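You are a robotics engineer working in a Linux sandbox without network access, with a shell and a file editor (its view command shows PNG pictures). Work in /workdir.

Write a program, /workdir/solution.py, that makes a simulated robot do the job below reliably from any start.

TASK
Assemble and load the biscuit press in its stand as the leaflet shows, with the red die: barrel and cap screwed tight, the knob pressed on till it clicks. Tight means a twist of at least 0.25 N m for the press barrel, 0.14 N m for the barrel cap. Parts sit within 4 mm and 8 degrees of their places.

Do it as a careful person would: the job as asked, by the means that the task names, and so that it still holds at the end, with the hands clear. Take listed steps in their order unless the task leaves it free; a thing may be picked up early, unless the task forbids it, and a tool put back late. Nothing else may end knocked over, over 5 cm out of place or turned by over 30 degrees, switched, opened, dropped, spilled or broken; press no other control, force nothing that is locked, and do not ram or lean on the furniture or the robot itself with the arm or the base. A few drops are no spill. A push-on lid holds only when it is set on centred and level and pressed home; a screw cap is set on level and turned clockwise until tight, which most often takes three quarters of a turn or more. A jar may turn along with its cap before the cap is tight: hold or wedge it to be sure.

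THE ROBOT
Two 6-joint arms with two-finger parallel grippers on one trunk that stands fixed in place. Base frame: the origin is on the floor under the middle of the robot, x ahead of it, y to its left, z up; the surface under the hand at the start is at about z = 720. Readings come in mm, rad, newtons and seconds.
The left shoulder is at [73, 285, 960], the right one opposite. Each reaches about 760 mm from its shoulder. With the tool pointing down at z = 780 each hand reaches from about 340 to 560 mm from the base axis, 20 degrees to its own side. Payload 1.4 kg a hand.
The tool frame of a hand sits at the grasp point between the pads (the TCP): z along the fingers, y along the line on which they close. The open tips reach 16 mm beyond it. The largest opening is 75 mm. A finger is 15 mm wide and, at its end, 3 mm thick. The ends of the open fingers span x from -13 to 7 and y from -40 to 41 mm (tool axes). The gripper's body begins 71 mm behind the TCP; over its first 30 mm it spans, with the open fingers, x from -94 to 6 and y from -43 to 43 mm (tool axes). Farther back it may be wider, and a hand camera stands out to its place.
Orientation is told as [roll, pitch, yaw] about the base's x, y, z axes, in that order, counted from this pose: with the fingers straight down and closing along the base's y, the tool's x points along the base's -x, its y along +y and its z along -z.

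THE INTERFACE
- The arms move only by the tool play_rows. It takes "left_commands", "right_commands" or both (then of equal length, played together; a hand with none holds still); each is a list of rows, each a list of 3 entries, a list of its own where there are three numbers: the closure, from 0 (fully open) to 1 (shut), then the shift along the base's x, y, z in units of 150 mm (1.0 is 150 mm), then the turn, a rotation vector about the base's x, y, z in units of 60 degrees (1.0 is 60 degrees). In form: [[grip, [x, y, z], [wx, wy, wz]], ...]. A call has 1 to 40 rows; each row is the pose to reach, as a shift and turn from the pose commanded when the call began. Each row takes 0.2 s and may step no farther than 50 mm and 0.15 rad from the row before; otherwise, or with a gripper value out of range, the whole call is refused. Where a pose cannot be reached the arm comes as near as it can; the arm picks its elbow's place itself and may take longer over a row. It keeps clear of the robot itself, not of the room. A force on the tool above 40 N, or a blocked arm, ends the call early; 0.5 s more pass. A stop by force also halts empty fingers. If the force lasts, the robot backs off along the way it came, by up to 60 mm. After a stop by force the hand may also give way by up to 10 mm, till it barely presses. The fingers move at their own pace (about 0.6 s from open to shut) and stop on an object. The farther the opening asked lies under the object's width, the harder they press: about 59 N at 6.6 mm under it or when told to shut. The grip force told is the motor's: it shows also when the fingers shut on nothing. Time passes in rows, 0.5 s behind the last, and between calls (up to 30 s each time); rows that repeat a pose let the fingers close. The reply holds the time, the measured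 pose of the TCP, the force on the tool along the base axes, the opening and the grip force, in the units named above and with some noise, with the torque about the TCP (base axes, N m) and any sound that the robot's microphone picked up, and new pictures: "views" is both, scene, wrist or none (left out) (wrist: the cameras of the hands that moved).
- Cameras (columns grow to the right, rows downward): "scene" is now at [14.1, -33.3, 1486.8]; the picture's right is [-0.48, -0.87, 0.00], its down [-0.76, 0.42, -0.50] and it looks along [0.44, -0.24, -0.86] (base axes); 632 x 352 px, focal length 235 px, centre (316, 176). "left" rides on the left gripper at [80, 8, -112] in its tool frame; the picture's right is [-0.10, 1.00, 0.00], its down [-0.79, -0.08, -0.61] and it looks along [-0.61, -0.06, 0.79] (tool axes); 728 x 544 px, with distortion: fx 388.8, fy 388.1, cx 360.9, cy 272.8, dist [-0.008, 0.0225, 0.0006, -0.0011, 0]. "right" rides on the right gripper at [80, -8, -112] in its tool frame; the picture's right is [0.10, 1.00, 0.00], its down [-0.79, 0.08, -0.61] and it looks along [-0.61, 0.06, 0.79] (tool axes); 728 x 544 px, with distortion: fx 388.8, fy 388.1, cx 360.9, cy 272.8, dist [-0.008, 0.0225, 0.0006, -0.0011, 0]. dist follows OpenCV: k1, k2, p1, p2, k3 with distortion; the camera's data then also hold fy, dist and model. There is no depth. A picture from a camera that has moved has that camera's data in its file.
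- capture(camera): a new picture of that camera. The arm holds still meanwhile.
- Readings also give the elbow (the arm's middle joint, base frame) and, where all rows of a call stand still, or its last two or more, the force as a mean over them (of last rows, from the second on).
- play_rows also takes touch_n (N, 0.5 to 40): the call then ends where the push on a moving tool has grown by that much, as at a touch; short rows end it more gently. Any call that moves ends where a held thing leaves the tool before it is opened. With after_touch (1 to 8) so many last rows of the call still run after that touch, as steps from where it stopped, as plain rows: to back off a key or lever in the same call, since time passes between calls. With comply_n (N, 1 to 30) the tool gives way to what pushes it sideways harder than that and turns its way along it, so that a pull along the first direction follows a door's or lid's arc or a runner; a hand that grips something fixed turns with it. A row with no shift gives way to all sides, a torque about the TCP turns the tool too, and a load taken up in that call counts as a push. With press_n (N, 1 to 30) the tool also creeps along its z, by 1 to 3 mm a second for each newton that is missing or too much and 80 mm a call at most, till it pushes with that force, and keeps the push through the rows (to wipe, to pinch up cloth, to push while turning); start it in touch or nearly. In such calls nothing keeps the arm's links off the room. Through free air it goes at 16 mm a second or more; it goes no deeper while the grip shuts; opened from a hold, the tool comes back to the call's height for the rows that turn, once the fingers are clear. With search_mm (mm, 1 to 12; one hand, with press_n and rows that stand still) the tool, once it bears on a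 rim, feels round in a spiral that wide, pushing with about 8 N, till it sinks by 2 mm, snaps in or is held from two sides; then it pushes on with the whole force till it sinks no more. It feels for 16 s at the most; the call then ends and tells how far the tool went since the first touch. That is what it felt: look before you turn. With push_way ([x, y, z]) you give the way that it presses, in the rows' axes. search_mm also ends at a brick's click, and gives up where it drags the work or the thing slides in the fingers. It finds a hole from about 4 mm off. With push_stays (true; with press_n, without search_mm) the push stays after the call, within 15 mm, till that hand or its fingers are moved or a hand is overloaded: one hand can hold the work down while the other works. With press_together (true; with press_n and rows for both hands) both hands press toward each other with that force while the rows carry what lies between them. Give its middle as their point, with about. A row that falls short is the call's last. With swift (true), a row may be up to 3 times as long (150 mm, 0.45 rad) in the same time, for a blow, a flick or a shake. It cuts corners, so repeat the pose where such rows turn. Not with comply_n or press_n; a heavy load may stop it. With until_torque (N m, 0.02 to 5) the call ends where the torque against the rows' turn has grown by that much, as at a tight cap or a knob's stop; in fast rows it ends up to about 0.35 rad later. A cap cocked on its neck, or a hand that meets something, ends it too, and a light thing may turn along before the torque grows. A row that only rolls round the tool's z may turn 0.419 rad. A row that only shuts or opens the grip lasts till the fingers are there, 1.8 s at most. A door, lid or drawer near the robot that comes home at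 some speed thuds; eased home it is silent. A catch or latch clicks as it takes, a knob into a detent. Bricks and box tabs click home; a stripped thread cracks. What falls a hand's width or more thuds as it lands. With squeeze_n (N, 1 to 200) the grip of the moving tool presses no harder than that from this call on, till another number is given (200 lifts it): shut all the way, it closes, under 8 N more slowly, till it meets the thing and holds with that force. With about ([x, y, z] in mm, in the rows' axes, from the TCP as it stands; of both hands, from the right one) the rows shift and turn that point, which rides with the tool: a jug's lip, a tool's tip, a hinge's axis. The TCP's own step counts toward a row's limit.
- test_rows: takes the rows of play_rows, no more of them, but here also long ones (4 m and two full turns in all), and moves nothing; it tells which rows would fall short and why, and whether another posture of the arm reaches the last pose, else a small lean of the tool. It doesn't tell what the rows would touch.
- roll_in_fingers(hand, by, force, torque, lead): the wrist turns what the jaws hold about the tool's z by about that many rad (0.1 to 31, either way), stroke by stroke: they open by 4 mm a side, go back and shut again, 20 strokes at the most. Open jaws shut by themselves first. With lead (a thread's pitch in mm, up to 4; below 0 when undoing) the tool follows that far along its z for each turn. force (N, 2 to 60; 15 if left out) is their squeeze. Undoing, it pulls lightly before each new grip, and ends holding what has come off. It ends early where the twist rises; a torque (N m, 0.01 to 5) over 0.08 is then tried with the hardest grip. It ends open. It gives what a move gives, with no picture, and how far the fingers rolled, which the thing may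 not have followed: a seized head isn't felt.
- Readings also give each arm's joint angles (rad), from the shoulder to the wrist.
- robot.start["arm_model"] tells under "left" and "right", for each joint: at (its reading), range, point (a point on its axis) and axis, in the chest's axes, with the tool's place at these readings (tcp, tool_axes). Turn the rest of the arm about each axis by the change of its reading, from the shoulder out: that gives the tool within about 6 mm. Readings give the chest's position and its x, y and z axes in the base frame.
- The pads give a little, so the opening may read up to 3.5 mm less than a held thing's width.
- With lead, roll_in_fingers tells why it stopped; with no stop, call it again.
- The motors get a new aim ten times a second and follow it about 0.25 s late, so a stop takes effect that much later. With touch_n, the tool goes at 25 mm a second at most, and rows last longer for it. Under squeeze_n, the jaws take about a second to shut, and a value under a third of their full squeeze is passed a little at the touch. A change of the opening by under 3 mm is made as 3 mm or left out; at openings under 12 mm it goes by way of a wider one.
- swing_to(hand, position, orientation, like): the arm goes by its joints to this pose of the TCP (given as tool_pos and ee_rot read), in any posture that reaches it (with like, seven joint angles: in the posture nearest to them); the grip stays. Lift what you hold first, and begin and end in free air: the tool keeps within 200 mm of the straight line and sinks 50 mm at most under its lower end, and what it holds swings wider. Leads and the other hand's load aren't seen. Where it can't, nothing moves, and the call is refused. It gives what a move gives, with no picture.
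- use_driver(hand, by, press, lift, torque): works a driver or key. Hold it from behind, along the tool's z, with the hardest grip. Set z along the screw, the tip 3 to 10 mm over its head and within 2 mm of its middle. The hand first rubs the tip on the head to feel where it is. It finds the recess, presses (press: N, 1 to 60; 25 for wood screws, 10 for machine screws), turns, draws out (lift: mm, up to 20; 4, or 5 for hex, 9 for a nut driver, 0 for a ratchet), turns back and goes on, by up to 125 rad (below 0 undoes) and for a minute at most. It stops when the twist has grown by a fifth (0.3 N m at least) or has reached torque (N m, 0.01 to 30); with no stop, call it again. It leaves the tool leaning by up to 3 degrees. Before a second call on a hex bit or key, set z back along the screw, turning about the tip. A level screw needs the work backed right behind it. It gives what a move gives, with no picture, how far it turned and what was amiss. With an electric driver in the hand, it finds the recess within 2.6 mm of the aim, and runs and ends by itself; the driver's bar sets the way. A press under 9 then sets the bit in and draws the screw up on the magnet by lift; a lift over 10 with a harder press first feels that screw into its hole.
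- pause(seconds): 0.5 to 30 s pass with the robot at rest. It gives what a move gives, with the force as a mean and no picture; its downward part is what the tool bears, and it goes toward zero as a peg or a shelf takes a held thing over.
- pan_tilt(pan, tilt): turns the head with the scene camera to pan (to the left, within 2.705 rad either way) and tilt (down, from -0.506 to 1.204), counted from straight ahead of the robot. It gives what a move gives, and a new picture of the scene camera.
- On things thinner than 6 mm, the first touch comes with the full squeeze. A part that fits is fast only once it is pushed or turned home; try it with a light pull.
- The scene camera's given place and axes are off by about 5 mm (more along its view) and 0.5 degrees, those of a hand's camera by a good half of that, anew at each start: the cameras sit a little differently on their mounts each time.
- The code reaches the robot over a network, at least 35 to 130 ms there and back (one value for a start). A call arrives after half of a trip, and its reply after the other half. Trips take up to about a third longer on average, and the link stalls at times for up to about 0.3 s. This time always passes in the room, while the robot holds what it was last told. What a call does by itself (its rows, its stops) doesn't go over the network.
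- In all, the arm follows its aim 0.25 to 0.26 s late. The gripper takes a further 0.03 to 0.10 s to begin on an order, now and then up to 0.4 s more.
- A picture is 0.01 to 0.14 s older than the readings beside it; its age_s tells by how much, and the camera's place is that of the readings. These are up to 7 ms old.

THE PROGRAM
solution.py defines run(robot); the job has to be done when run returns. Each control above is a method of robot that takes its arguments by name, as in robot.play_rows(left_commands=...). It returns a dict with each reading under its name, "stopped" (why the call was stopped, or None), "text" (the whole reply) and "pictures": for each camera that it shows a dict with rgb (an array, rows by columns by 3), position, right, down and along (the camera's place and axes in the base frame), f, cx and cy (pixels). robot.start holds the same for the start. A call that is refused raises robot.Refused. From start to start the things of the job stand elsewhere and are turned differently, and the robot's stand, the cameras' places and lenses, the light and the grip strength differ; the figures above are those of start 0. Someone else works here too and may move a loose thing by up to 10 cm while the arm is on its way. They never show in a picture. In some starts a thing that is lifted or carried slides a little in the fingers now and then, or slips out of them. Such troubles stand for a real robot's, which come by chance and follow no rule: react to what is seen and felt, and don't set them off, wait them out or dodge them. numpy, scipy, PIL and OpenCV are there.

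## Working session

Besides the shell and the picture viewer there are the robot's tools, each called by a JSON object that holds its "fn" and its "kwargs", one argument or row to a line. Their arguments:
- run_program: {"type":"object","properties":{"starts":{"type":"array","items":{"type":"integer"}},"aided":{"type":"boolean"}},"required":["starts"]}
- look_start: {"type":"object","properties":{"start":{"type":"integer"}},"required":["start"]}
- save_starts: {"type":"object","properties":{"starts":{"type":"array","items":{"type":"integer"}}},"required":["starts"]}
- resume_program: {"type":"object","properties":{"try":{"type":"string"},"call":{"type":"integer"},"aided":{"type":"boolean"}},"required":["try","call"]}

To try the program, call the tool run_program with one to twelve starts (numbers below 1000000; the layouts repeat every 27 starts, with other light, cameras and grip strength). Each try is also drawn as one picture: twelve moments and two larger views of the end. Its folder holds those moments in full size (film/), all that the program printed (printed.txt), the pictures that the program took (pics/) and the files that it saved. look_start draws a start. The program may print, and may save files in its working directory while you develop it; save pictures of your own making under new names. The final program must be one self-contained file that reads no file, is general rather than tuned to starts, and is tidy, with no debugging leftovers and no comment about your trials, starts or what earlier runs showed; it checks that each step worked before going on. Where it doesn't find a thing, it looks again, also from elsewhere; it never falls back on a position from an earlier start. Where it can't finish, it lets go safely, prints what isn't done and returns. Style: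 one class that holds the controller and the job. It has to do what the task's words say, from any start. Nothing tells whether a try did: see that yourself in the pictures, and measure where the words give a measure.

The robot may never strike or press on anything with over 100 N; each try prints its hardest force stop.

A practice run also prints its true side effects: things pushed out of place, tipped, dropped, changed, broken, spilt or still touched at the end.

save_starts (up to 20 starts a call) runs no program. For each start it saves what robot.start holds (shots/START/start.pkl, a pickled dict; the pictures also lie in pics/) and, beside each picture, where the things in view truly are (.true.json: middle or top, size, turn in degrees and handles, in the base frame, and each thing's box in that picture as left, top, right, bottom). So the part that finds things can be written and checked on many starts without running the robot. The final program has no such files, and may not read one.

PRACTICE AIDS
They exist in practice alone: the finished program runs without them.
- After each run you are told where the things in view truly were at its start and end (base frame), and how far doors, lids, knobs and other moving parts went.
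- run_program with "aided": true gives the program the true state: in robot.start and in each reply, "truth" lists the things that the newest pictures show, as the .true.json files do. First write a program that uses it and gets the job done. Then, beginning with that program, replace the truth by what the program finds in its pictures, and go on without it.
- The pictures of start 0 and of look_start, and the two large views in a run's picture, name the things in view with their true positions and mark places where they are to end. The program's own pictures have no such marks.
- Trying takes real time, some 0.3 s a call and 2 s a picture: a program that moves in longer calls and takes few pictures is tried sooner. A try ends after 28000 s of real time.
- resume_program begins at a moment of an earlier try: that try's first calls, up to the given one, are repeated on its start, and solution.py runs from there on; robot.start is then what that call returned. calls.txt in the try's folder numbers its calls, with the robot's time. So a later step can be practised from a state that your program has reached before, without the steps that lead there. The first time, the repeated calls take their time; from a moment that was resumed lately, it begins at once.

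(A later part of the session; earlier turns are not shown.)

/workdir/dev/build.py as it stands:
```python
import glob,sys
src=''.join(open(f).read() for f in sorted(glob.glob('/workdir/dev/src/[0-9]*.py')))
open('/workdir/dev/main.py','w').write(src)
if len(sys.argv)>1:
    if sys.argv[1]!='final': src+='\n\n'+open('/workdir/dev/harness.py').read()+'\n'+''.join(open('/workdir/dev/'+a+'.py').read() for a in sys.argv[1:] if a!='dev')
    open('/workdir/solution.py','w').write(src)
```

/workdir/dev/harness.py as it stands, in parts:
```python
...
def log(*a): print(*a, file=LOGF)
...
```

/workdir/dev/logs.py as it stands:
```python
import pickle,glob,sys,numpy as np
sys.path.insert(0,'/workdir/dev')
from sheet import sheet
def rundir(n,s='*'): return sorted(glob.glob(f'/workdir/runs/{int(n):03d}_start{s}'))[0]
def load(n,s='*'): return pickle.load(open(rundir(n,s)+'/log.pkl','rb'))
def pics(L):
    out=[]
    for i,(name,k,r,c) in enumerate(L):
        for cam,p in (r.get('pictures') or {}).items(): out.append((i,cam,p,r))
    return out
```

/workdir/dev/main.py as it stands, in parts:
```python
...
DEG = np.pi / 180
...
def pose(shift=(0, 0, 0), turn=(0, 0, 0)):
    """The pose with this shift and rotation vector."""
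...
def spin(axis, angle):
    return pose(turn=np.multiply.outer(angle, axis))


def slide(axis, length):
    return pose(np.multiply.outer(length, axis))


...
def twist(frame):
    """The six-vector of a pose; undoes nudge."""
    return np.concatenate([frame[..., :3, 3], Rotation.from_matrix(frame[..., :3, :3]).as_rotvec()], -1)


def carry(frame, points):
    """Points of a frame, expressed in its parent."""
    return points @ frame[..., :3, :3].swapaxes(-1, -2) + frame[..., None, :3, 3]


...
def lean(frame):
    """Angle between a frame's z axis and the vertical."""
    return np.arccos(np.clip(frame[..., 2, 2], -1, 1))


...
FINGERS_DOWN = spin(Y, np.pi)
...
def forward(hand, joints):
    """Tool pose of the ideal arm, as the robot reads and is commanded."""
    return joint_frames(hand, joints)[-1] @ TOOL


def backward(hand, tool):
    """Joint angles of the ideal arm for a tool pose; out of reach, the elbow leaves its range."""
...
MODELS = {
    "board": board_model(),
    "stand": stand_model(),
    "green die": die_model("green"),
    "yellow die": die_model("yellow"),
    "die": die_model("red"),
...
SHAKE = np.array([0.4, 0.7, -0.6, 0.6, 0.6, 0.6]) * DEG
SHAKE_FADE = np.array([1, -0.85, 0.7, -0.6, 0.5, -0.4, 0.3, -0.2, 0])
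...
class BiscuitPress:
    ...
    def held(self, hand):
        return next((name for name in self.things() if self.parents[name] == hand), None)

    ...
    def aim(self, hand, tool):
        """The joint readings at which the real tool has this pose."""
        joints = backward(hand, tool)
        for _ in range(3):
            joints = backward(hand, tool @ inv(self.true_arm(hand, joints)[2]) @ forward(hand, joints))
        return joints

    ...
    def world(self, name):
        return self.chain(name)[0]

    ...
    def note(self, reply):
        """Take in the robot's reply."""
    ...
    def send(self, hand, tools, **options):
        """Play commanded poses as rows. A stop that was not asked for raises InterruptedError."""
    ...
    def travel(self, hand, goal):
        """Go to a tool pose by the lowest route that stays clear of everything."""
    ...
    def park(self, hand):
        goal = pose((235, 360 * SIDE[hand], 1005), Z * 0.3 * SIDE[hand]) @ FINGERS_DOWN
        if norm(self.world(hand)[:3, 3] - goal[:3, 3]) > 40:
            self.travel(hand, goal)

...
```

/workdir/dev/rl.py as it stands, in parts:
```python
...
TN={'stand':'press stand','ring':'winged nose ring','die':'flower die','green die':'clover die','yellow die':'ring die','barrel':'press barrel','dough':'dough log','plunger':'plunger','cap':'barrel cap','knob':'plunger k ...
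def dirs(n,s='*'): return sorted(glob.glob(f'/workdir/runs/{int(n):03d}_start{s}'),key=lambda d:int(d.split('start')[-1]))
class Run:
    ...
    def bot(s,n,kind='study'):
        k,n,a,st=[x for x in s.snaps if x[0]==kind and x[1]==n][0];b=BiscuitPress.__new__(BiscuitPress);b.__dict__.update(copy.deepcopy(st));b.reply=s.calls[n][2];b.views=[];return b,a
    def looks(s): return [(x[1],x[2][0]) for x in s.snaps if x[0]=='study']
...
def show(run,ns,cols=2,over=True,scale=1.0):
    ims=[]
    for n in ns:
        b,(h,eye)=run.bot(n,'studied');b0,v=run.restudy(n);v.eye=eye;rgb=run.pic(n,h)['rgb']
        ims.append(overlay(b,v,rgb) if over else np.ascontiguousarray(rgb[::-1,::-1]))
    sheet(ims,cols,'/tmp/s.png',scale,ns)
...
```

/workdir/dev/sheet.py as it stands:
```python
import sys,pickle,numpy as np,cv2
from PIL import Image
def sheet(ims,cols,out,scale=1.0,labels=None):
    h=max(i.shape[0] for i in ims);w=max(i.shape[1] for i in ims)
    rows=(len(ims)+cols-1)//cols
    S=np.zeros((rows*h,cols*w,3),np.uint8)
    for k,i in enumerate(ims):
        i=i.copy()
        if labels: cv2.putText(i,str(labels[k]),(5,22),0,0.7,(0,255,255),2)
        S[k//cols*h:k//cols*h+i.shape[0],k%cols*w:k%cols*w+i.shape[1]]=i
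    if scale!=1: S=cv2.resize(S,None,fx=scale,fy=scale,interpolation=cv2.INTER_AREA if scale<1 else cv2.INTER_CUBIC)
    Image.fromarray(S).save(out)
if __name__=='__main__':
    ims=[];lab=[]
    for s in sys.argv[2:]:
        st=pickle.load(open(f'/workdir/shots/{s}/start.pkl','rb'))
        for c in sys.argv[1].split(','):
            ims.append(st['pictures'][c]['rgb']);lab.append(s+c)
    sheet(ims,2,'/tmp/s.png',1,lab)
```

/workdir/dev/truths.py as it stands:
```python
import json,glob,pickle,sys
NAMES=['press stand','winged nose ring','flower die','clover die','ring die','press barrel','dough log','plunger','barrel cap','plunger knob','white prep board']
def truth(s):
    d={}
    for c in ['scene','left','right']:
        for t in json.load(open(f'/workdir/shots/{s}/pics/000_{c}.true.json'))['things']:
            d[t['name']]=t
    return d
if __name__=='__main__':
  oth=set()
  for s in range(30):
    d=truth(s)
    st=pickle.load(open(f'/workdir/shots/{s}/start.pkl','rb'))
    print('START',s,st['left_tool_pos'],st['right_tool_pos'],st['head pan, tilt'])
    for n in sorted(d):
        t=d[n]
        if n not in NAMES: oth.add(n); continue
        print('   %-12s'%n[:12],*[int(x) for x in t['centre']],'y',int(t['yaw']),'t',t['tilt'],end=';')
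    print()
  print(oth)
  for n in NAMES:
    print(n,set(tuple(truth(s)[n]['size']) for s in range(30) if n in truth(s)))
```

```bash
cd /workdir/dev && cat cal1.py | head -60; ls ../runs/008_start3 | head -20; python - <<'E'
import pickle
L=pickle.load(open('/workdir/runs/008_start3/log.pkl','rb'))
print(type(L),len(L)); print(L[5] if isinstance(L,list) else None)
E
```

```text
import sys;sys.path.insert(0,'/workdir/dev')
from logs import *;from vis import *;from truths import truth
np.set_printoptions(precision=2,suppress=True,linewidth=200)
out={}
for s in [9,3,24]:
    t=truth(s)['press stand'];To=T_(Rz(np.radians(t['yaw'])),[*t['centre'][:2],730]);sh=stand_shape(G0);ims=[];res=[]
    for i,h,p,r in pics(load(7,s))[3:]:
        if h=='scene' or r[h+'_tool_pos'][2]<833 and abs(r[h+'_ee_rot'][1])<0.03: continue
        v=mkview(p);crude_mask(v,h)
        Tc=coarse_cam(v,sh,To,v.T,zs=(-8,0,8));Tc,q,C=fit_cam(v,[(sh,To)],Tc)
        res.append((i,h,Tc,q));
        if s==24:print(i,h,'%.2f'%q,Tc[:3,3]-v.T[:3,3],np.degrees(vr(Tc[:3,:3]@v.T[:3,:3].T)),np.sqrt(np.diag(C))*[1,1,1,57,57,57])
        im=v.rgb.copy();draw(im,visible(v,sh,inv(Tc)@To).uv);ims.append(im[:420])
    out[s]=res;print([round(r[3],2) for r in res])
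pickle.dump(out,open('/tmp/cal1.pkl','wb'));sheet(ims[::7],2,'/tmp/s.png')
calls.txt
film
film.png
log.pkl
out.txt
pics
printed.txt
solution.py
<class 'list'> 166
('play_rows', {'right_commands': [[0.0, [0.0010256299527683648, -0.001225506620078344, -0.0019432725220023409], [0.0017245597882185933, 0.002281636870863903, -0.0004807901263955962]], [0.0, [0.0010256299527683648, -0.001225506620078344, -0.0019432725220023409], [0.0017245597882185933, 0.002281636870863903, -0.0004807901263955962]]]}, {'stopped': None, 'text': "t: 9.4\nleft_tool_pos: [249.1, 348.7, 968.6]\nleft_ee_rot: [0.005, 0.004, 0.199]\nleft_wrist_force: [-0.1, 1.1, -0.5]\nleft_moment: [0.01, 0.0, -0.02]\nleft_gripper_width: 75.0\nleft_finger_force: 0.0\nleft_joint angles: [-0.239, -0.12, 0.0, 1.984, 1.281, 1.578, -0.04]\nleft_elbow: [49.0, 296.9, 1222.0]\nright_tool_pos: [403.3, -71.7, 903.6]\nright_ee_rot: [-0.003, -0.351, 0.588]\nright_wrist_force: [-0.1, 1.0, 0.6]\nright_moment: [0.01, 0.0, -0.02]\nright_gripper_width: 75.0\nright_finger_force: 0.1\nright_joint angles: [0.588, 0.412, 0.0, 1.63, 0.749, 1.574, 0.0]\nright_elbow: [164.0, -229.9, 1201.9]\nright joints allow a turn about the tool's z of: [2.094, -2.094]\nchest position: [-0.1, 0.0, 960.0]\nchest axes: [[1.0, 0.0, 0.0], [0.0, 1.0, 0.0], [0.0, 0.0, 1.0]]\nhead pan, tilt: [-0.211, 0.911]", 't': 9.4, 'left_tool_pos': [249.1, 348.7, 968.6], 'left_ee_rot': [0.005, 0.004, 0.199], 'left_wrist_force': [-0.1, 1.1, -0.5], 'left_moment': [0.01, 0.0, -0.02], 'left_gripper_width': 75.0, 'left_finger_force': 0.0, 'left_joint angles': [-0.239, -0.12, 0.0, 1.984, 1.281, 1.578, -0.04], 'left_elbow': [49.0, 296.9, 1222.0], 'right_tool_pos': [403.3, -71.7, 903.6], 'right_ee_rot': [-0.003, -0.351, 0.588], 'right_wrist_force': [-0.1, 1.0, 0.6], 'right_moment': [0.01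, 0.0, -0.02], 'right_gripper_width': 75.0, 'right_finger_force': 0.1, 'right_joint angles': [0.588, 0.412, 0.0, 1.63, 0.749, 1.574, 0.0], 'right_elbow': [164.0, -229.9, 1201.9], "right joints allow a turn about the tool's z of": [2.094, -2.094], 'chest position': [-0.1, 0.0, 960.0], 'chest axes': [[1.0, 0.0, 0.0], [0.0, 1.0, 0.0], [0.0, 0.0, 1.0]], 'head pan, tilt': [-0.211, 0.911], 'truth': [{'name': 'press stand', 'centre': [419.0, -108.0, 744.0], 'size': [150.0, 110.0, 28.0], 'yaw': -92.0, 'tilt': 0, 'foot_top_z': [730.0, 758.0]}, {'name': 'winged nose ring', 'centre': [374.0, 34.0, 742.0], 'size': [88.0, 58.0, 24.0], 'yaw': -125.0, 'tilt': 0, 'foot_top_z': [730.0, 754.0]}, {'name': 'flower die', 'centre': [345.0, 208.0, 734.0], 'size': [48.0, 48.0, 9.0], 'yaw': 113.0, 'tilt': 0, 'foot_top_z': [730.0, 739.0]}, {'name': 'dough log', 'centre': [429.0, -336.0, 765.0], 'size': [40.0, 40.0, 70.0], 'yaw': -103.0, 'tilt': 0, 'foot_top_z': [730.0, 800.0]}, {'name': 'plunger', 'centre': [348.0, -222.0, 763.0], 'size': [42.0, 42.0, 66.0], 'yaw': -124.0, 'tilt': 0, 'foot_top_z': [730.0, 796.0]}, {'name': 'press barrel', 'centre': [532.0, -6.0, 757.0], 'size': [54.0, 54.0, 100.0], 'yaw': 60.0, 'tilt': 90, 'foot_top_z': [730.0, 784.0]}, {'name': 'barrel cap', 'centre': [525.0, -241.0, 739.0], 'size': [58.0, 58.0, 19.0], 'yaw': 9.0, 'tilt': 0, 'foot_top_z': [730.0, 749.0]}, {'name': 'plunger knob', 'centre': [551.0, -126.0, 744.0], 'size': [36.0, 36.0, 29.0], 'yaw': -156.0, 'tilt': 0, 'foot_top_z': [730.0, 759.0]}, {'name': 'white prep board', 'centre': [439.0, -109.0, 725.0], 'size': [720.0, 280.0, 10.0], 'yaw': -92.0, 'tilt': 0, 'foot_top_z': [720.0, 730.0]}, {'name': 'clover die', 'centre': [452.0, 156.0, 734.0], 'size': [48.0, 48.0, 9.0], 'yaw': -92.0, 'tilt': 0, 'foot_top_z':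 [730.0, 739.0]}, {'name': 'ring die', 'centre': [531.0, 129.0, 734.0], 'size': [48.0, 48.0, 9.0], 'yaw': -92.0, 'tilt': 0, 'foot_top_z': [730.0, 739.0]}, {'name': 'biscuit press leaflet', 'centre': [766.0, -27.0, 1005.0], 'size': [420.0, 193.0, 265.0], 'yaw': -88.0, 'tilt': 0, 'foot_top_z': [873.0, 1138.0]}, {'name': 'pasta roller crank', 'centre': [753.0, -345.0, 928.0], 'handles': [[738.0, -345.0, 915.0]], 'moves': 'turns', 'axis': [-1.0, 0.0, 0.0], 'pivot': [818.0, -345.0, 1000.0], 'now': -0.0, 'shut_open': [0.0, 360.0]}], 'pictures': {}}, {'left': (array([250., 350., 970.]), array([[-0.98006658, -0.19866933,  0.        ],
       [-0.19866933,  0.98006658,  0.        ],
       [ 0.        ,  0.        , -1.        ]])), 'right': (array([402.84477712, -72.06300869, 900.12829405]), array([[-0.78278182, -0.55729793,  0.27689643],
       [-0.52233208,  0.83027806,  0.1944416 ],
       [-0.33826294,  0.00757346, -0.94102116]]))})
```

```bash
cd /workdir/dev && cat > x_lag.py <<'E'
def body(b):
    D = []; rng = np.random.default_rng(1)
    b.park('left'); h = 'right'
    def go(tag, qs):
        r = b.send(h, forward(h, np.atleast_2d(qs))); D.append((tag, np.atleast_2d(qs)[-1], b.joints[h].copy(), r[h + '_wrist_force'], r[h + '_moment']))
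    for P in (pose((400, -110, 900), Z * 0.5) @ spin(Y, -0.13) @ FINGERS_DOWN,):
        b.travel(h, P); q0 = b.aim(h, P)
        for k in np.r_[1:13, 11:-13:-1, -11:1]: go('tri', q0 + k * 0.15 * DEG * np.array([1, 1, -1, 1, 1, 1]))
        b.note(b.robot.pause(seconds=5)); D.append(('pause', q0, b.joints[h].copy(), 0, 0))
        for name, seq in (('d1', SHAKE_FADE), ('d2', 2 * 0.82 ** np.arange(14) * (-1) ** np.arange(14)),
                          ('d3', np.repeat(np.linspace(1.6, 0.2, 8) * (-1) ** np.arange(8), 2)),
                          ('d4', np.linspace(2.5, 0.1, 24) * (-1) ** np.arange(24))):
            for i in range(8):
                q = q0 + rng.normal(0, 0.7, 6) * DEG
                go(name, q + np.outer(np.r_[seq, 0], SHAKE))
        for n in (1, 4, 12):
            for i in range(6):
                qa = backward(h, b.command[h]); q = q0 + (-1) ** i * rng.uniform(1, 2, 6) * DEG * np.array([1, 1, -1, 1, 1, 1])
                go('ramp%d' % n, np.linspace(qa, q, n + 1)[1:])
        for rep in range(2):
            for z in np.r_[0:-30:-1.5]: go('down', backward(h, slide(Z, z) @ P))
    pickle.dump(D, open('lag.pkl', 'wb'))
E
python build.py x_lag
```

```text
(no output)
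```

{"fn": "run_program", "kwargs": {
  "starts": [3,12],
  "aided": true
}}

```text
start 3: the program ran to its end; ended at 239 s after 141 calls; force stops 0; side effects: none; picture: runs/011_start3/film.png
truly, at the start (base frame, mm): press stand middle [419.0, -108.0, 744.0], turned -92.0 degrees; winged nose ring middle [374.0, 34.0, 742.0], turned -125.0 degrees; flower die middle [345.0, 208.0, 734.0], turned 113.0 degrees; dough log middle [429.0, -336.0, 765.0], turned -103.0 degrees; plunger middle [348.0, -222.0, 763.0], turned -124.0 degrees; press barrel middle [532.0, -6.0, 757.0], turned 60.0 degrees; barrel cap middle [525.0, -241.0, 739.0], turned 9.0 degrees; plunger knob middle [551.0, -126.0, 744.0], turned -156.0 degrees; clover die middle [452.0, 156.0, 734.0], turned -92.0 degrees; ring die middle [531.0, 129.0, 734.0], turned -92.0 degrees; white prep board middle [439.0, -109.0, 725.0], turned -92.0 degrees; pasta roller crank middle [753.0, -345.0, 928.0], turned to -0.0 degrees (shut 0.0, open 360.0); cooking apple middle [371.0, -624.0, 666.0], turned -8.0 degrees; biscuit press leaflet middle [766.0, -27.0, 1005.0], turned -88.0 degrees
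truly, at the end (base frame, mm): press stand middle [419.0, -108.0, 744.0], turned -92.0 degrees; winged nose ring middle [374.0, 34.0, 742.0], turned -125.0 degrees; flower die middle [345.0, 208.0, 734.0], turned 113.0 degrees; dough log middle [429.0, -336.0, 765.0], turned -103.0 degrees; plunger middle [348.0, -222.0, 763.0], turned -124.0 degrees; press barrel middle [532.0, -6.0, 757.0], turned 60.0 degrees; barrel cap middle [525.0, -241.0, 739.0], turned 9.0 degrees; plunger knob middle [551.0, -126.0, 744.0], turned -156.0 degrees; white prep board middle [439.0, -109.0, 725.0], turned -92.0 degrees; clover die middle [452.0, 156.0, 734.0], turned -92.0 degrees; ring die middle [531.0, 129.0, 734.0], turned -92.0 degrees; biscuit press leaflet middle [766.0, -27.0, 1005.0], turned -88.0 degrees; pasta roller crank middle [753.0, -345.0, 928.0], turned to -0.0 degrees (shut 0.0, open 360.0)
truly, parts that move: pasta roller crank turns from 0 (shut) to 360 (open) degrees: -0 at the start, -0 to -0 on the way, -0 at the end

start 12: the program ran to its end; ended at 238 s after 141 calls; force stops 0; side effects: none; picture: runs/011_start12/film.png
truly, at the start (base frame, mm): press stand middle [383.0, -109.0, 744.0], turned -89.0 degrees; winged nose ring middle [266.0, 12.0, 742.0], turned 5.0 degrees; flower die middle [362.0, 80.0, 734.0], turned -53.0 degrees; dough log middle [510.0, -156.0, 765.0], turned -78.0 degrees; plunger middle [325.0, -340.0, 763.0], turned -13.0 degrees; press barrel middle [524.0, -35.0, 757.0], turned 115.0 degrees; barrel cap middle [553.0, -269.0, 737.0], turned 163.0 degrees; plunger knob middle [266.0, -132.0, 744.0], turned -14.0 degrees; white prep board middle [403.0, -109.0, 725.0], turned -89.0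 degrees; clover die middle [406.0, 156.0, 734.0], turned -89.0 degrees; ring die middle [486.0, 132.0, 734.0], turned -89.0 degrees
truly, at the end (base frame, mm): press stand middle [383.0, -109.0, 744.0], turned -89.0 degrees; winged nose ring middle [266.0, 12.0, 742.0], turned 5.0 degrees; flower die middle [362.0, 80.0, 734.0], turned -53.0 degrees; dough log middle [510.0, -156.0, 765.0], turned -78.0 degrees; plunger middle [325.0, -340.0, 763.0], turned -13.0 degrees; press barrel middle [524.0, -35.0, 757.0], turned 115.0 degrees; barrel cap middle [553.0, -269.0, 737.0], turned 163.0 degrees; plunger knob middle [266.0, -132.0, 744.0], turned -14.0 degrees; white prep board middle [403.0, -109.0, 725.0], turned -89.0 degrees; ring die middle [486.0, 132.0, 734.0], turned -89.0 degrees; clover die middle [406.0, 156.0, 734.0], turned -89.0 degrees; green prep board middle [460.0, -100.0, 590.0], turned -90.0 degrees; biscuit press leaflet middle [779.0, 11.0, 1006.0], turned -95.0 degrees; pasta roller crank middle [753.0, -345.0, 928.0], turned to -0.0 degrees (shut 0.0, open 360.0)
truly, parts that move: pasta roller crank turns from 0 (shut) to 360 (open) degrees: -0 at the start, -0 to -0 on the way, -0 at the end
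```

```bash
cd /workdir/dev && python -c "import matplotlib" 2>&1; python - <<'E'
import pickle,numpy as np
np.set_printoptions(precision=2,suppress=True,linewidth=220)
DEG=np.pi/180
for s in (3,12):
    D=pickle.load(open(f'/workdir/runs/011_start{s}/lag.pkl','rb'))
    if s==3:
        t=[d for d in D if d[0] in('tri','pause')];q0=t[-1][1]
        for d in t[::2]: print('%5.2f'%((d[1]-q0)[0]/DEG),(d[1]-d[2])/DEG,d[3])
    for tag in 'd1 d2 d3 d4'.split():
        L=np.array([(d[1]-d[2])/DEG for d in D if d[0]==tag]);print(s,tag,L.mean(0),L.std(0))
    for tag in 'ramp1 ramp4 ramp12'.split():
        L=np.array([(d[1]-d[2])/DEG for d in D if d[0]==tag]);print(s,tag,L[::2].mean(0),L[1::2].mean(0),np.sqrt((L[::2].var(0,ddof=1)+L[1::2].var(0,ddof=1))/2))
E
```

```text
Traceback (most recent call last):
  File "<string>", line 1, in <module>
    import matplotlib
ModuleNotFoundError: No module named 'matplotlib'
 0.15 [ 0.31  0.14  0.14 -0.29 -0.03  0.05] [2.1, 1.3, 0.9]
 0.45 [ 0.17  0.21 -0.07 -0.08  0.06  0.1 ] [-0.7, -0.3, -0.9]
 0.75 [ 0.27  0.3  -0.01  0.01  0.16  0.21] [-0.5, -0.4, -0.5]
 1.05 [ 0.18  0.58 -0.36  0.26  0.1  -0.07] [-0.7, -0.1, -0.7]
 1.35 [ 0.19  0.36 -0.17  0.19  0.11  0.12] [2.1, 0.7, 0.0]
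 1.65 [ 0.23  0.01  0.19 -0.23  0.25 -0.06] [-4.3, -2.5, -1.2]
 1.65 [ 0.07  0.18 -0.13  0.21  0.07 -0.07] [0.9, 1.2, 0.6]
 1.35 [ 0.04 -0.19  0.26 -0.16 -0.21 -0.24] [-0.5, 0.7, 0.0]
 1.05 [-0.21 -0.39  0.11 -0.23 -0.19 -0.26] [-0.9, 0.4, 0.7]
 0.75 [-0.15 -0.43  0.27 -0.34 -0.28 -0.17] [-1.1, -0.9, -0.6]
 0.45 [-0.15 -0.31  0.09 -0.17 -0.21 -0.2 ] [-4.4, -3.0, -0.9]
 0.15 [-0.17 -0.32 -0.05 -0.15 -0.06 -0.15] [0.9, 1.3, 0.6]
-0.15 [-0.16 -0.19 -0.09 -0.03 -0.15 -0.19] [-3.5, -2.2, -0.3]
-0.45 [-0.05 -0.46  0.25 -0.3  -0.38 -0.39] [0.2, 0.3, -0.7]
-0.75 [-0.08 -0.54  0.13 -0.23 -0.09 -0.16] [-2.7, -0.4, 0.0]
-1.05 [-0.05 -0.66  0.36 -0.42  0.17 -0.22] [2.1, 1.3, 0.5]
-1.35 [-0.16 -0.31 -0.13 -0.02 -0.07 -0.2 ] [0.8, 0.3, 0.6]
-1.65 [ 0.06 -0.57  0.15 -0.23 -0.35 -0.39] [1.5, 1.6, 0.2]
-1.65 [ 0.08 -0.5   0.26 -0.3  -0.07 -0.13] [0.2, -0.1, 0.5]
-1.35 [ 0.21  0.03 -0.26  0.1   0.21  0.06] [-0.1, -0.4, 0.1]
-1.05 [ 0.19  0.25 -0.22  0.15  0.35  0.05] [4.7, 1.9, 0.6]
-0.75 [ 0.08  0.18 -0.18  0.14  0.44  0.19] [3.2, 0.7, 0.1]
-0.45 [ 0.2   0.11  0.16 -0.22  0.33  0.11] [-1.9, -1.2, -1.2]
-0.15 [ 0.14  0.28 -0.14  0.29  0.3   0.13] [-0.4, -0.4, 0.8]
 0.00 [ 0.09  0.3  -0.05  0.16  0.32  0.19] 0
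3 d1 [-0.03 -0.12  0.06 -0.03  0.09  0.05] [0.05 0.11 0.12 0.12 0.09 0.1 ]
3 d2 [-0.07 -0.15  0.16 -0.08  0.08  0.08] [0.07 0.09 0.17 0.2  0.1  0.14]
3 d3 [-0.07 -0.15  0.15 -0.15  0.14  0.08] [0.06 0.05 0.22 0.2  0.07 0.12]
3 d4 [-0.03 -0.13  0.12 -0.14  0.1  -0.01] [0.07 0.11 0.2  0.15 0.12 0.1 ]
3 ramp1 [ 0.14  0.58 -0.19  0.08  0.31  0.  ] [-0.05 -0.4   0.24 -0.51 -0.25 -0.23] [0.03 0.21 0.23 0.2  0.06 0.2 ]
3 ramp4 [ 0.17  0.23 -0.04  0.15  0.26  0.06] [-0.11 -0.54  0.36 -0.44 -0.24 -0.17] [0.04 0.11 0.17 0.26 0.07 0.1 ]
3 ramp12 [ 0.17  0.4  -0.28  0.33  0.18  0.17] [-0.18 -0.56  0.25 -0.34 -0.07 -0.13] [0.11 0.1  0.12 0.18 0.11 0.04]
12 d1 [ 0.08 -0.08  0.09 -0.14 -0.16 -0.08] [0.03 0.13 0.16 0.16 0.08 0.07]
12 d2 [ 0.02 -0.15  0.08 -0.11 -0.02  0.07] [0.06 0.08 0.14 0.12 0.08 0.08]
12 d3 [ 0.03 -0.04  0.01 -0.05 -0.03  0.03] [0.09 0.11 0.19 0.21 0.09 0.08]
12 d4 [-0.03 -0.1   0.12 -0.11 -0.01  0.02] [0.07 0.09 0.13 0.12 0.1  0.08]
12 ramp1 [ 0.25  0.48 -0.16  0.11  0.06 -0.01] [ 0.02 -0.56  0.34 -0.42 -0.2  -0.24] [0.11 0.23 0.31 0.2  0.07 0.14]
12 ramp4 [ 0.23  0.32 -0.22  0.18  0.09  0.19] [-0.05 -0.52  0.39 -0.48 -0.4  -0.21] [0.12 0.09 0.18 0.15 0.13 0.12]
12 ramp12 [ 0.2   0.46 -0.51  0.44  0.18  0.29] [-0.13 -0.52  0.31 -0.41 -0.34 -0.13] [0.07 0.14 0.19 0.07 0.2  0.13]
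```

```bash
cd /workdir/dev && python - <<'E'
from rl import *
np.set_printoptions(precision=2,suppress=True,linewidth=220)
h='right'
D=pickle.load(open(f'/workdir/runs/011_start3/lag.pkl','rb'))
t=[d for d in D if d[0]=='tri'][18:36];L=np.array([d[1]-d[2] for d in t]);m=L.mean(0)
for d in t:
    A=forward(h,d[1]-m);B=forward(h,d[2]);R=spin(Z,-d[1][0])[:3,:3];print(R@(B-A)[:3,3],R@twist(B@inv(A))[3:]/DEG)
print()
for s in (3,12):
  D=pickle.load(open(f'/workdir/runs/011_start{s}/lag.pkl','rb'))
  t=[d for d in D if d[0]=='down'];E=[]
  for d in t:
    A=forward(h,d[1]);B=forward(h,d[2]);R=spin(Z,-d[1][0])[:3,:3];E.append(np.r_[R@(B-A)[:3,3],R@twist(B@inv(A))[3:]/DEG])
  E=np.array(E);print(np.c_[E[:20,:3],E[20:,:3]].T)
  for tag in 'd1 d2 d3 d4'.split():
    E=[]
    for d in D:
      if d[0]==tag: A=forward(h,d[1]);B=forward(h,d[2]);R=spin(Z,-d[1][0])[:3,:3];E.append(np.r_[R@(B-A)[:3,3],R@twist(B@inv(A))[3:]/DEG])
    print(tag,np.mean(E,0),np.std(E,0))
E
```

```text
[0.25 0.63 0.66] [ 0.1  -0.09 -0.  ]
[-0.08  0.28  0.35] [ 0.    0.18 -0.  ]
[0.2  0.39 0.64] [ 0.02 -0.19  0.02]
[ 0.4  -0.25  0.92] [ 0.21 -0.16 -0.06]
[-0.42  0.15  0.01] [-0.11 -0.07 -0.03]
[-0.68  0.91 -0.31] [-0.04  0.14 -0.01]
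[0.04 0.34 0.68] [-0.03 -0.28  0.01]
[0.42 0.18 0.16] [-0.01 -0.24  0.09]
[0.36 0.05 0.44] [ 0.17 -0.09  0.13]
[0.34 0.81 0.12] [0.18 0.06 0.2 ]
[-0.06 -0.39 -0.6 ] [-0.09  0.04 -0.11]
[-0.32 -0.07 -0.61] [0.04 0.2  0.1 ]
[ 0.15 -1.39 -0.44] [-0.35  0.13 -0.12]
[-0.25 -0.08 -0.56] [-0.05  0.22 -0.12]
[-0.22  0.1  -0.28] [-0.11 -0.14  0.01]
[-0.33  0.01 -0.4 ] [-0.1   0.02 -0.03]
[-0.   -0.76 -0.72] [0.13 0.06 0.02]
[ 0.21 -0.9  -0.05] [ 0.03  0.22 -0.1 ]

[[ 0.12  0.3   0.29 -0.72 -0.19 -0.19 -0.01 -0.15 -0.11  0.27 -1.32 -0.17 -0.18  0.06  0.28  0.59 -0.61 -0.56  0.05  0.13]
 [-2.24 -2.34 -1.54 -1.09 -1.16 -1.16 -2.28 -2.32 -1.43 -0.95 -0.52 -0.71 -0.93 -0.72 -0.73 -0.79 -0.69 -0.6  -0.94 -0.99]
 [ 1.5   2.8   3.4   2.6   2.6   3.5   3.1   2.7   2.4   2.9   1.5   3.    3.4   3.9   3.5   3.5   2.1   2.8   3.2   3.5 ]
 [-2.87 -2.6  -2.6  -1.46 -1.47 -1.02 -0.35 -0.01  0.37 -0.05 -0.77 -0.01  0.17 -0.18  0.1  -0.12  0.04 -0.4  -0.64 -0.21]
 [-1.03 -0.96 -0.96 -0.56 -0.78 -0.8  -0.83 -1.25 -0.78 -1.12 -1.17 -1.25 -1.13 -0.93 -0.85 -0.62 -0.14  0.11 -0.33  0.23]
 [-4.7  -3.3  -1.7  -0.7   0.3   1.    1.8   2.2   2.4   2.8   2.8   2.9   2.7   3.    3.9   3.9   2.8   2.7   2.5   3.3 ]]
d1 [ 0.02 -0.04 -0.57 -0.08  0.1  -0.04] [0.2  0.34 0.55 0.08 0.09 0.07]
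d2 [ 0.32  0.29 -0.28 -0.07  0.06 -0.02] [0.27 0.6  0.59 0.09 0.08 0.12]
d3 [-0.03  0.16 -0.32 -0.12  0.14 -0.03] [0.57 0.44 0.89 0.06 0.12 0.09]
d4 [-0.12 -0.07 -0.33 -0.1   0.15  0.02] [0.38 0.35 0.92 0.11 0.12 0.08]
[[-0.41 -0.48 -0.52 -0.43  0.15  0.88  0.23  1.07  0.08  0.71  0.39 -0.28  0.09  0.26  0.21 -0.07  0.51 -0.11  0.22  0.19]
 [-1.15 -1.68 -2.57 -1.59 -1.57 -1.29 -1.85 -1.17 -1.3  -1.2  -1.36 -1.33 -1.08 -1.18 -1.26 -1.56 -1.55 -1.43 -1.04 -0.68]
 [ 1.8   2.    1.8   1.4   2.4   3.1   2.4   3.1   2.6   3.6   3.9   2.4   3.4   3.3   3.4   3.7   3.    2.5   3.2   3.2 ]
 [-0.94 -0.41 -0.36 -0.26 -0.99 -1.34 -0.78 -0.6  -0.41 -0.08  0.55 -0.23  0.41  0.35 -0.05 -0.08 -0.5  -0.07  0.13  0.49]
 [-1.88 -1.15 -1.06 -0.88 -1.16 -0.97 -1.4  -1.27 -1.15 -0.76 -0.65 -1.02 -0.91 -1.22 -1.12 -0.76 -1.1  -0.53 -0.99 -0.96]
 [-4.1  -2.   -0.8  -0.4  -0.1  -0.4   0.4   0.5   1.2   1.9   3.2   2.9   3.3   3.2   3.6   3.1   2.7   3.7   3.6   3.9 ]]
d1 [-0.21 -0.16 -0.08  0.15  0.12  0.02] [0.27 0.26 0.28 0.08 0.13 0.07]
d2 [-0.23 -0.01 -0.63  0.02  0.18 -0.08] [0.27 0.21 0.56 0.07 0.06 0.09]
d3 [-0.21 -0.1  -0.2   0.04  0.08 -0.05] [0.32 0.47 0.77 0.09 0.13 0.12]
d4 [ 0.02  0.21 -0.15  0.01  0.09  0.01] [0.24 0.36 0.23 0.09 0.09 0.08]
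```

```bash
cd /workdir/dev && cat > t_rel.py <<'E'
"filter vs truth for held part relative to the stand, at each look; and per call"
from rl import *
np.set_printoptions(precision=1,suppress=True,linewidth=220)
def tr(r,n):
    t={x['name']:x for x in r.calls[n][2].get('truth',[])};return {k:t[v] for k,v in TN.items() if v in t}
if __name__=='__main__':
  for d in dirs(sys.argv[1]):
    r=Run(d)
    for n,h in r.looks():
        b,_=r.bot(n,'studied');p=b.held(h);T=tr(r,n)
        if p and p in T and 'stand' in T:
            e=carry(b.world(p),MODELS[p].centre[None])[0]-b.world('stand')[:3,3];t=np.array(T[p]['centre'])-[*T['stand']['centre'][:2],730]
            if norm(t[:2])<15: print(r.start,n,p,'est',e,'true',t,'err',e-t,'tilt %.1f %d'%(lean(b.world(p))/DEG,T[p]['tilt']),'dyaw %.1f %.0f'%(((twist(inv(b.world('stand'))@b.world(p))[5]/DEG+90)%180-90),(T[p]['yaw']-T['stand']['yaw']+90)%180-90))
E
python t_rel.py 10; python - <<'E'
from rl import *
from t_rel import tr
r=Run(10,3)
for n in range(36,46): T=tr(r,n);print(n,T['ring']['centre'],T['ring']['yaw'],T['ring']['tilt'],T['stand']['centre'],r.calls[n][2]['right_tool_pos'])
show(r,[39,42],2)
E
```

```text
1 35 ring est [ 1.1  2.  63.5] true [ 1.  2. 63.] err [ 0.1 -0.   0.5] tilt 0.9 1 dyaw 0.5 0
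1 38 ring est [-0.3 -0.9 45.7] true [-1. -1. 46.] err [ 0.7  0.1 -0.3] tilt 0.3 0 dyaw -0.1 -1
1 46 ring est [ 2.7 -4.  39.7] true [ 2. -4. 40.] err [ 0.7 -0.  -0.3] tilt 3.8 1 dyaw 0.1 0
1 62 die est [-9.4 10.1 54.2] true [-9. 10. 54.] err [-0.4  0.1  0.2] tilt 3.3 3 dyaw 89.9 -87
1 65 die est [-0.5  1.3 48.7] true [-1.  1. 48.] err [0.5 0.3 0.7] tilt 0.9 1 dyaw -89.9 -87
1 70 die est [ 0.2  1.1 41.1] true [ 0.  1. 41.] err [0.2 0.1 0.1] tilt 4.5 4 dyaw -89.7 86
3 36 ring est [ 1.4  0.9 69.2] true [ 2.  0. 69.] err [-0.6  0.9  0.2] tilt 1.4 1 dyaw -0.5 0
3 39 ring est [ 0.3 -0.2 45.9] true [ 1. -1. 46.] err [-0.7  0.8 -0.1] tilt 0.6 0 dyaw 0.0 0
3 42 ring est [ 3.8  1.4 40. ] true [ 3.  1. 40.] err [ 0.8  0.4 -0. ] tilt 1.4 1 dyaw -0.6 0
12 36 ring est [ 0.5 -0.3 68.1] true [ 1. -1. 68.] err [-0.5  0.7  0.1] tilt 0.4 0 dyaw 1.1 1
12 39 ring est [-0.3 -1.2 45.9] true [ 0. -2. 46.] err [-0.3  0.8 -0.1] tilt 0.7 1 dyaw 0.0 -1
12 46 ring est [-0.3  0.1 35.3] true [ 0.  0. 35.] err [-0.3  0.1  0.3] tilt 9.8 11 dyaw -1.0 -1
12 62 die est [-2.5 -1.  78.3] true [-2. -1. 79.] err [-0.5  0.  -0.7] tilt 0.9 1 dyaw 60.1 -73
12 65 die est [-1.9 -1.4 56.6] true [-2. -2. 57.] err [ 0.1  0.6 -0.4] tilt 0.9 1 dyaw 60.2 -73
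12 71 die est [-2.8 -1.2 50.1] true [-2. -1. 50.] err [-0.8 -0.2  0.1] tilt 2.1 2 dyaw 59.9 -73
24 35 ring est [ 2.6  5.7 64. ] true [ 2.  6. 63.] err [ 0.6 -0.3  1. ] tilt 0.9 0 dyaw 1.4 1
24 38 ring est [-0.7 -1.5 47.6] true [-1. -2. 47.] err [0.3 0.5 0.6] tilt 0.5 1 dyaw -0.1 0
24 44 ring est [ 2.2 -2.6 38.9] true [ 3. -3. 38.] err [-0.8  0.4  0.9] tilt 6.0 8 dyaw 0.6 1
24 89 barrel est [-2.5  2.  92.5] true [-3.  2. 92.] err [0.5 0.  0.5] tilt 1.1 1 dyaw 74.9 86
24 97 barrel est [-7.5  1.8 88.2] true [-7.  1. 88.] err [-0.5  0.8  0.2] tilt 11.9 12 dyaw 80.2 -88
36 [421.0, -108.0, 799.0] -92.0 1 [419.0, -108.0, 744.0] [418.8, -103.7, 816.0]
37 [417.0, -110.0, 772.0] -92.0 1 [419.0, -108.0, 744.0] [414.2, -105.5, 789.1]
38 [420.0, -109.0, 776.0] -92.0 0 [419.0, -108.0, 744.0] [417.6, -104.9, 793.1]
39 [420.0, -109.0, 776.0] -92.0 0 [419.0, -108.0, 744.0] [417.6, -104.9, 793.1]
40 [422.0, -108.0, 770.0] -92.0 1 [419.0, -108.0, 744.0] [419.3, -103.3, 786.8]
41 [423.0, -107.0, 770.0] -92.0 1 [420.0, -108.0, 744.0] [419.1, -101.7, 785.4]
42 [423.0, -107.0, 770.0] -92.0 1 [420.0, -108.0, 744.0] [419.4, -102.0, 785.5]
43 [418.0, -107.0, 768.0] -92.0 23 [420.0, -108.0, 744.0] [419.6, -102.6, 787.0]
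44 [418.0, -107.0, 768.0] -92.0 23 [420.0, -108.0, 744.0] [401.1, -112.4, 807.9]
45 [418.0, -107.0, 768.0] -92.0 23 [420.0, -108.0, 744.0] [401.1, -112.4, 807.7]
```

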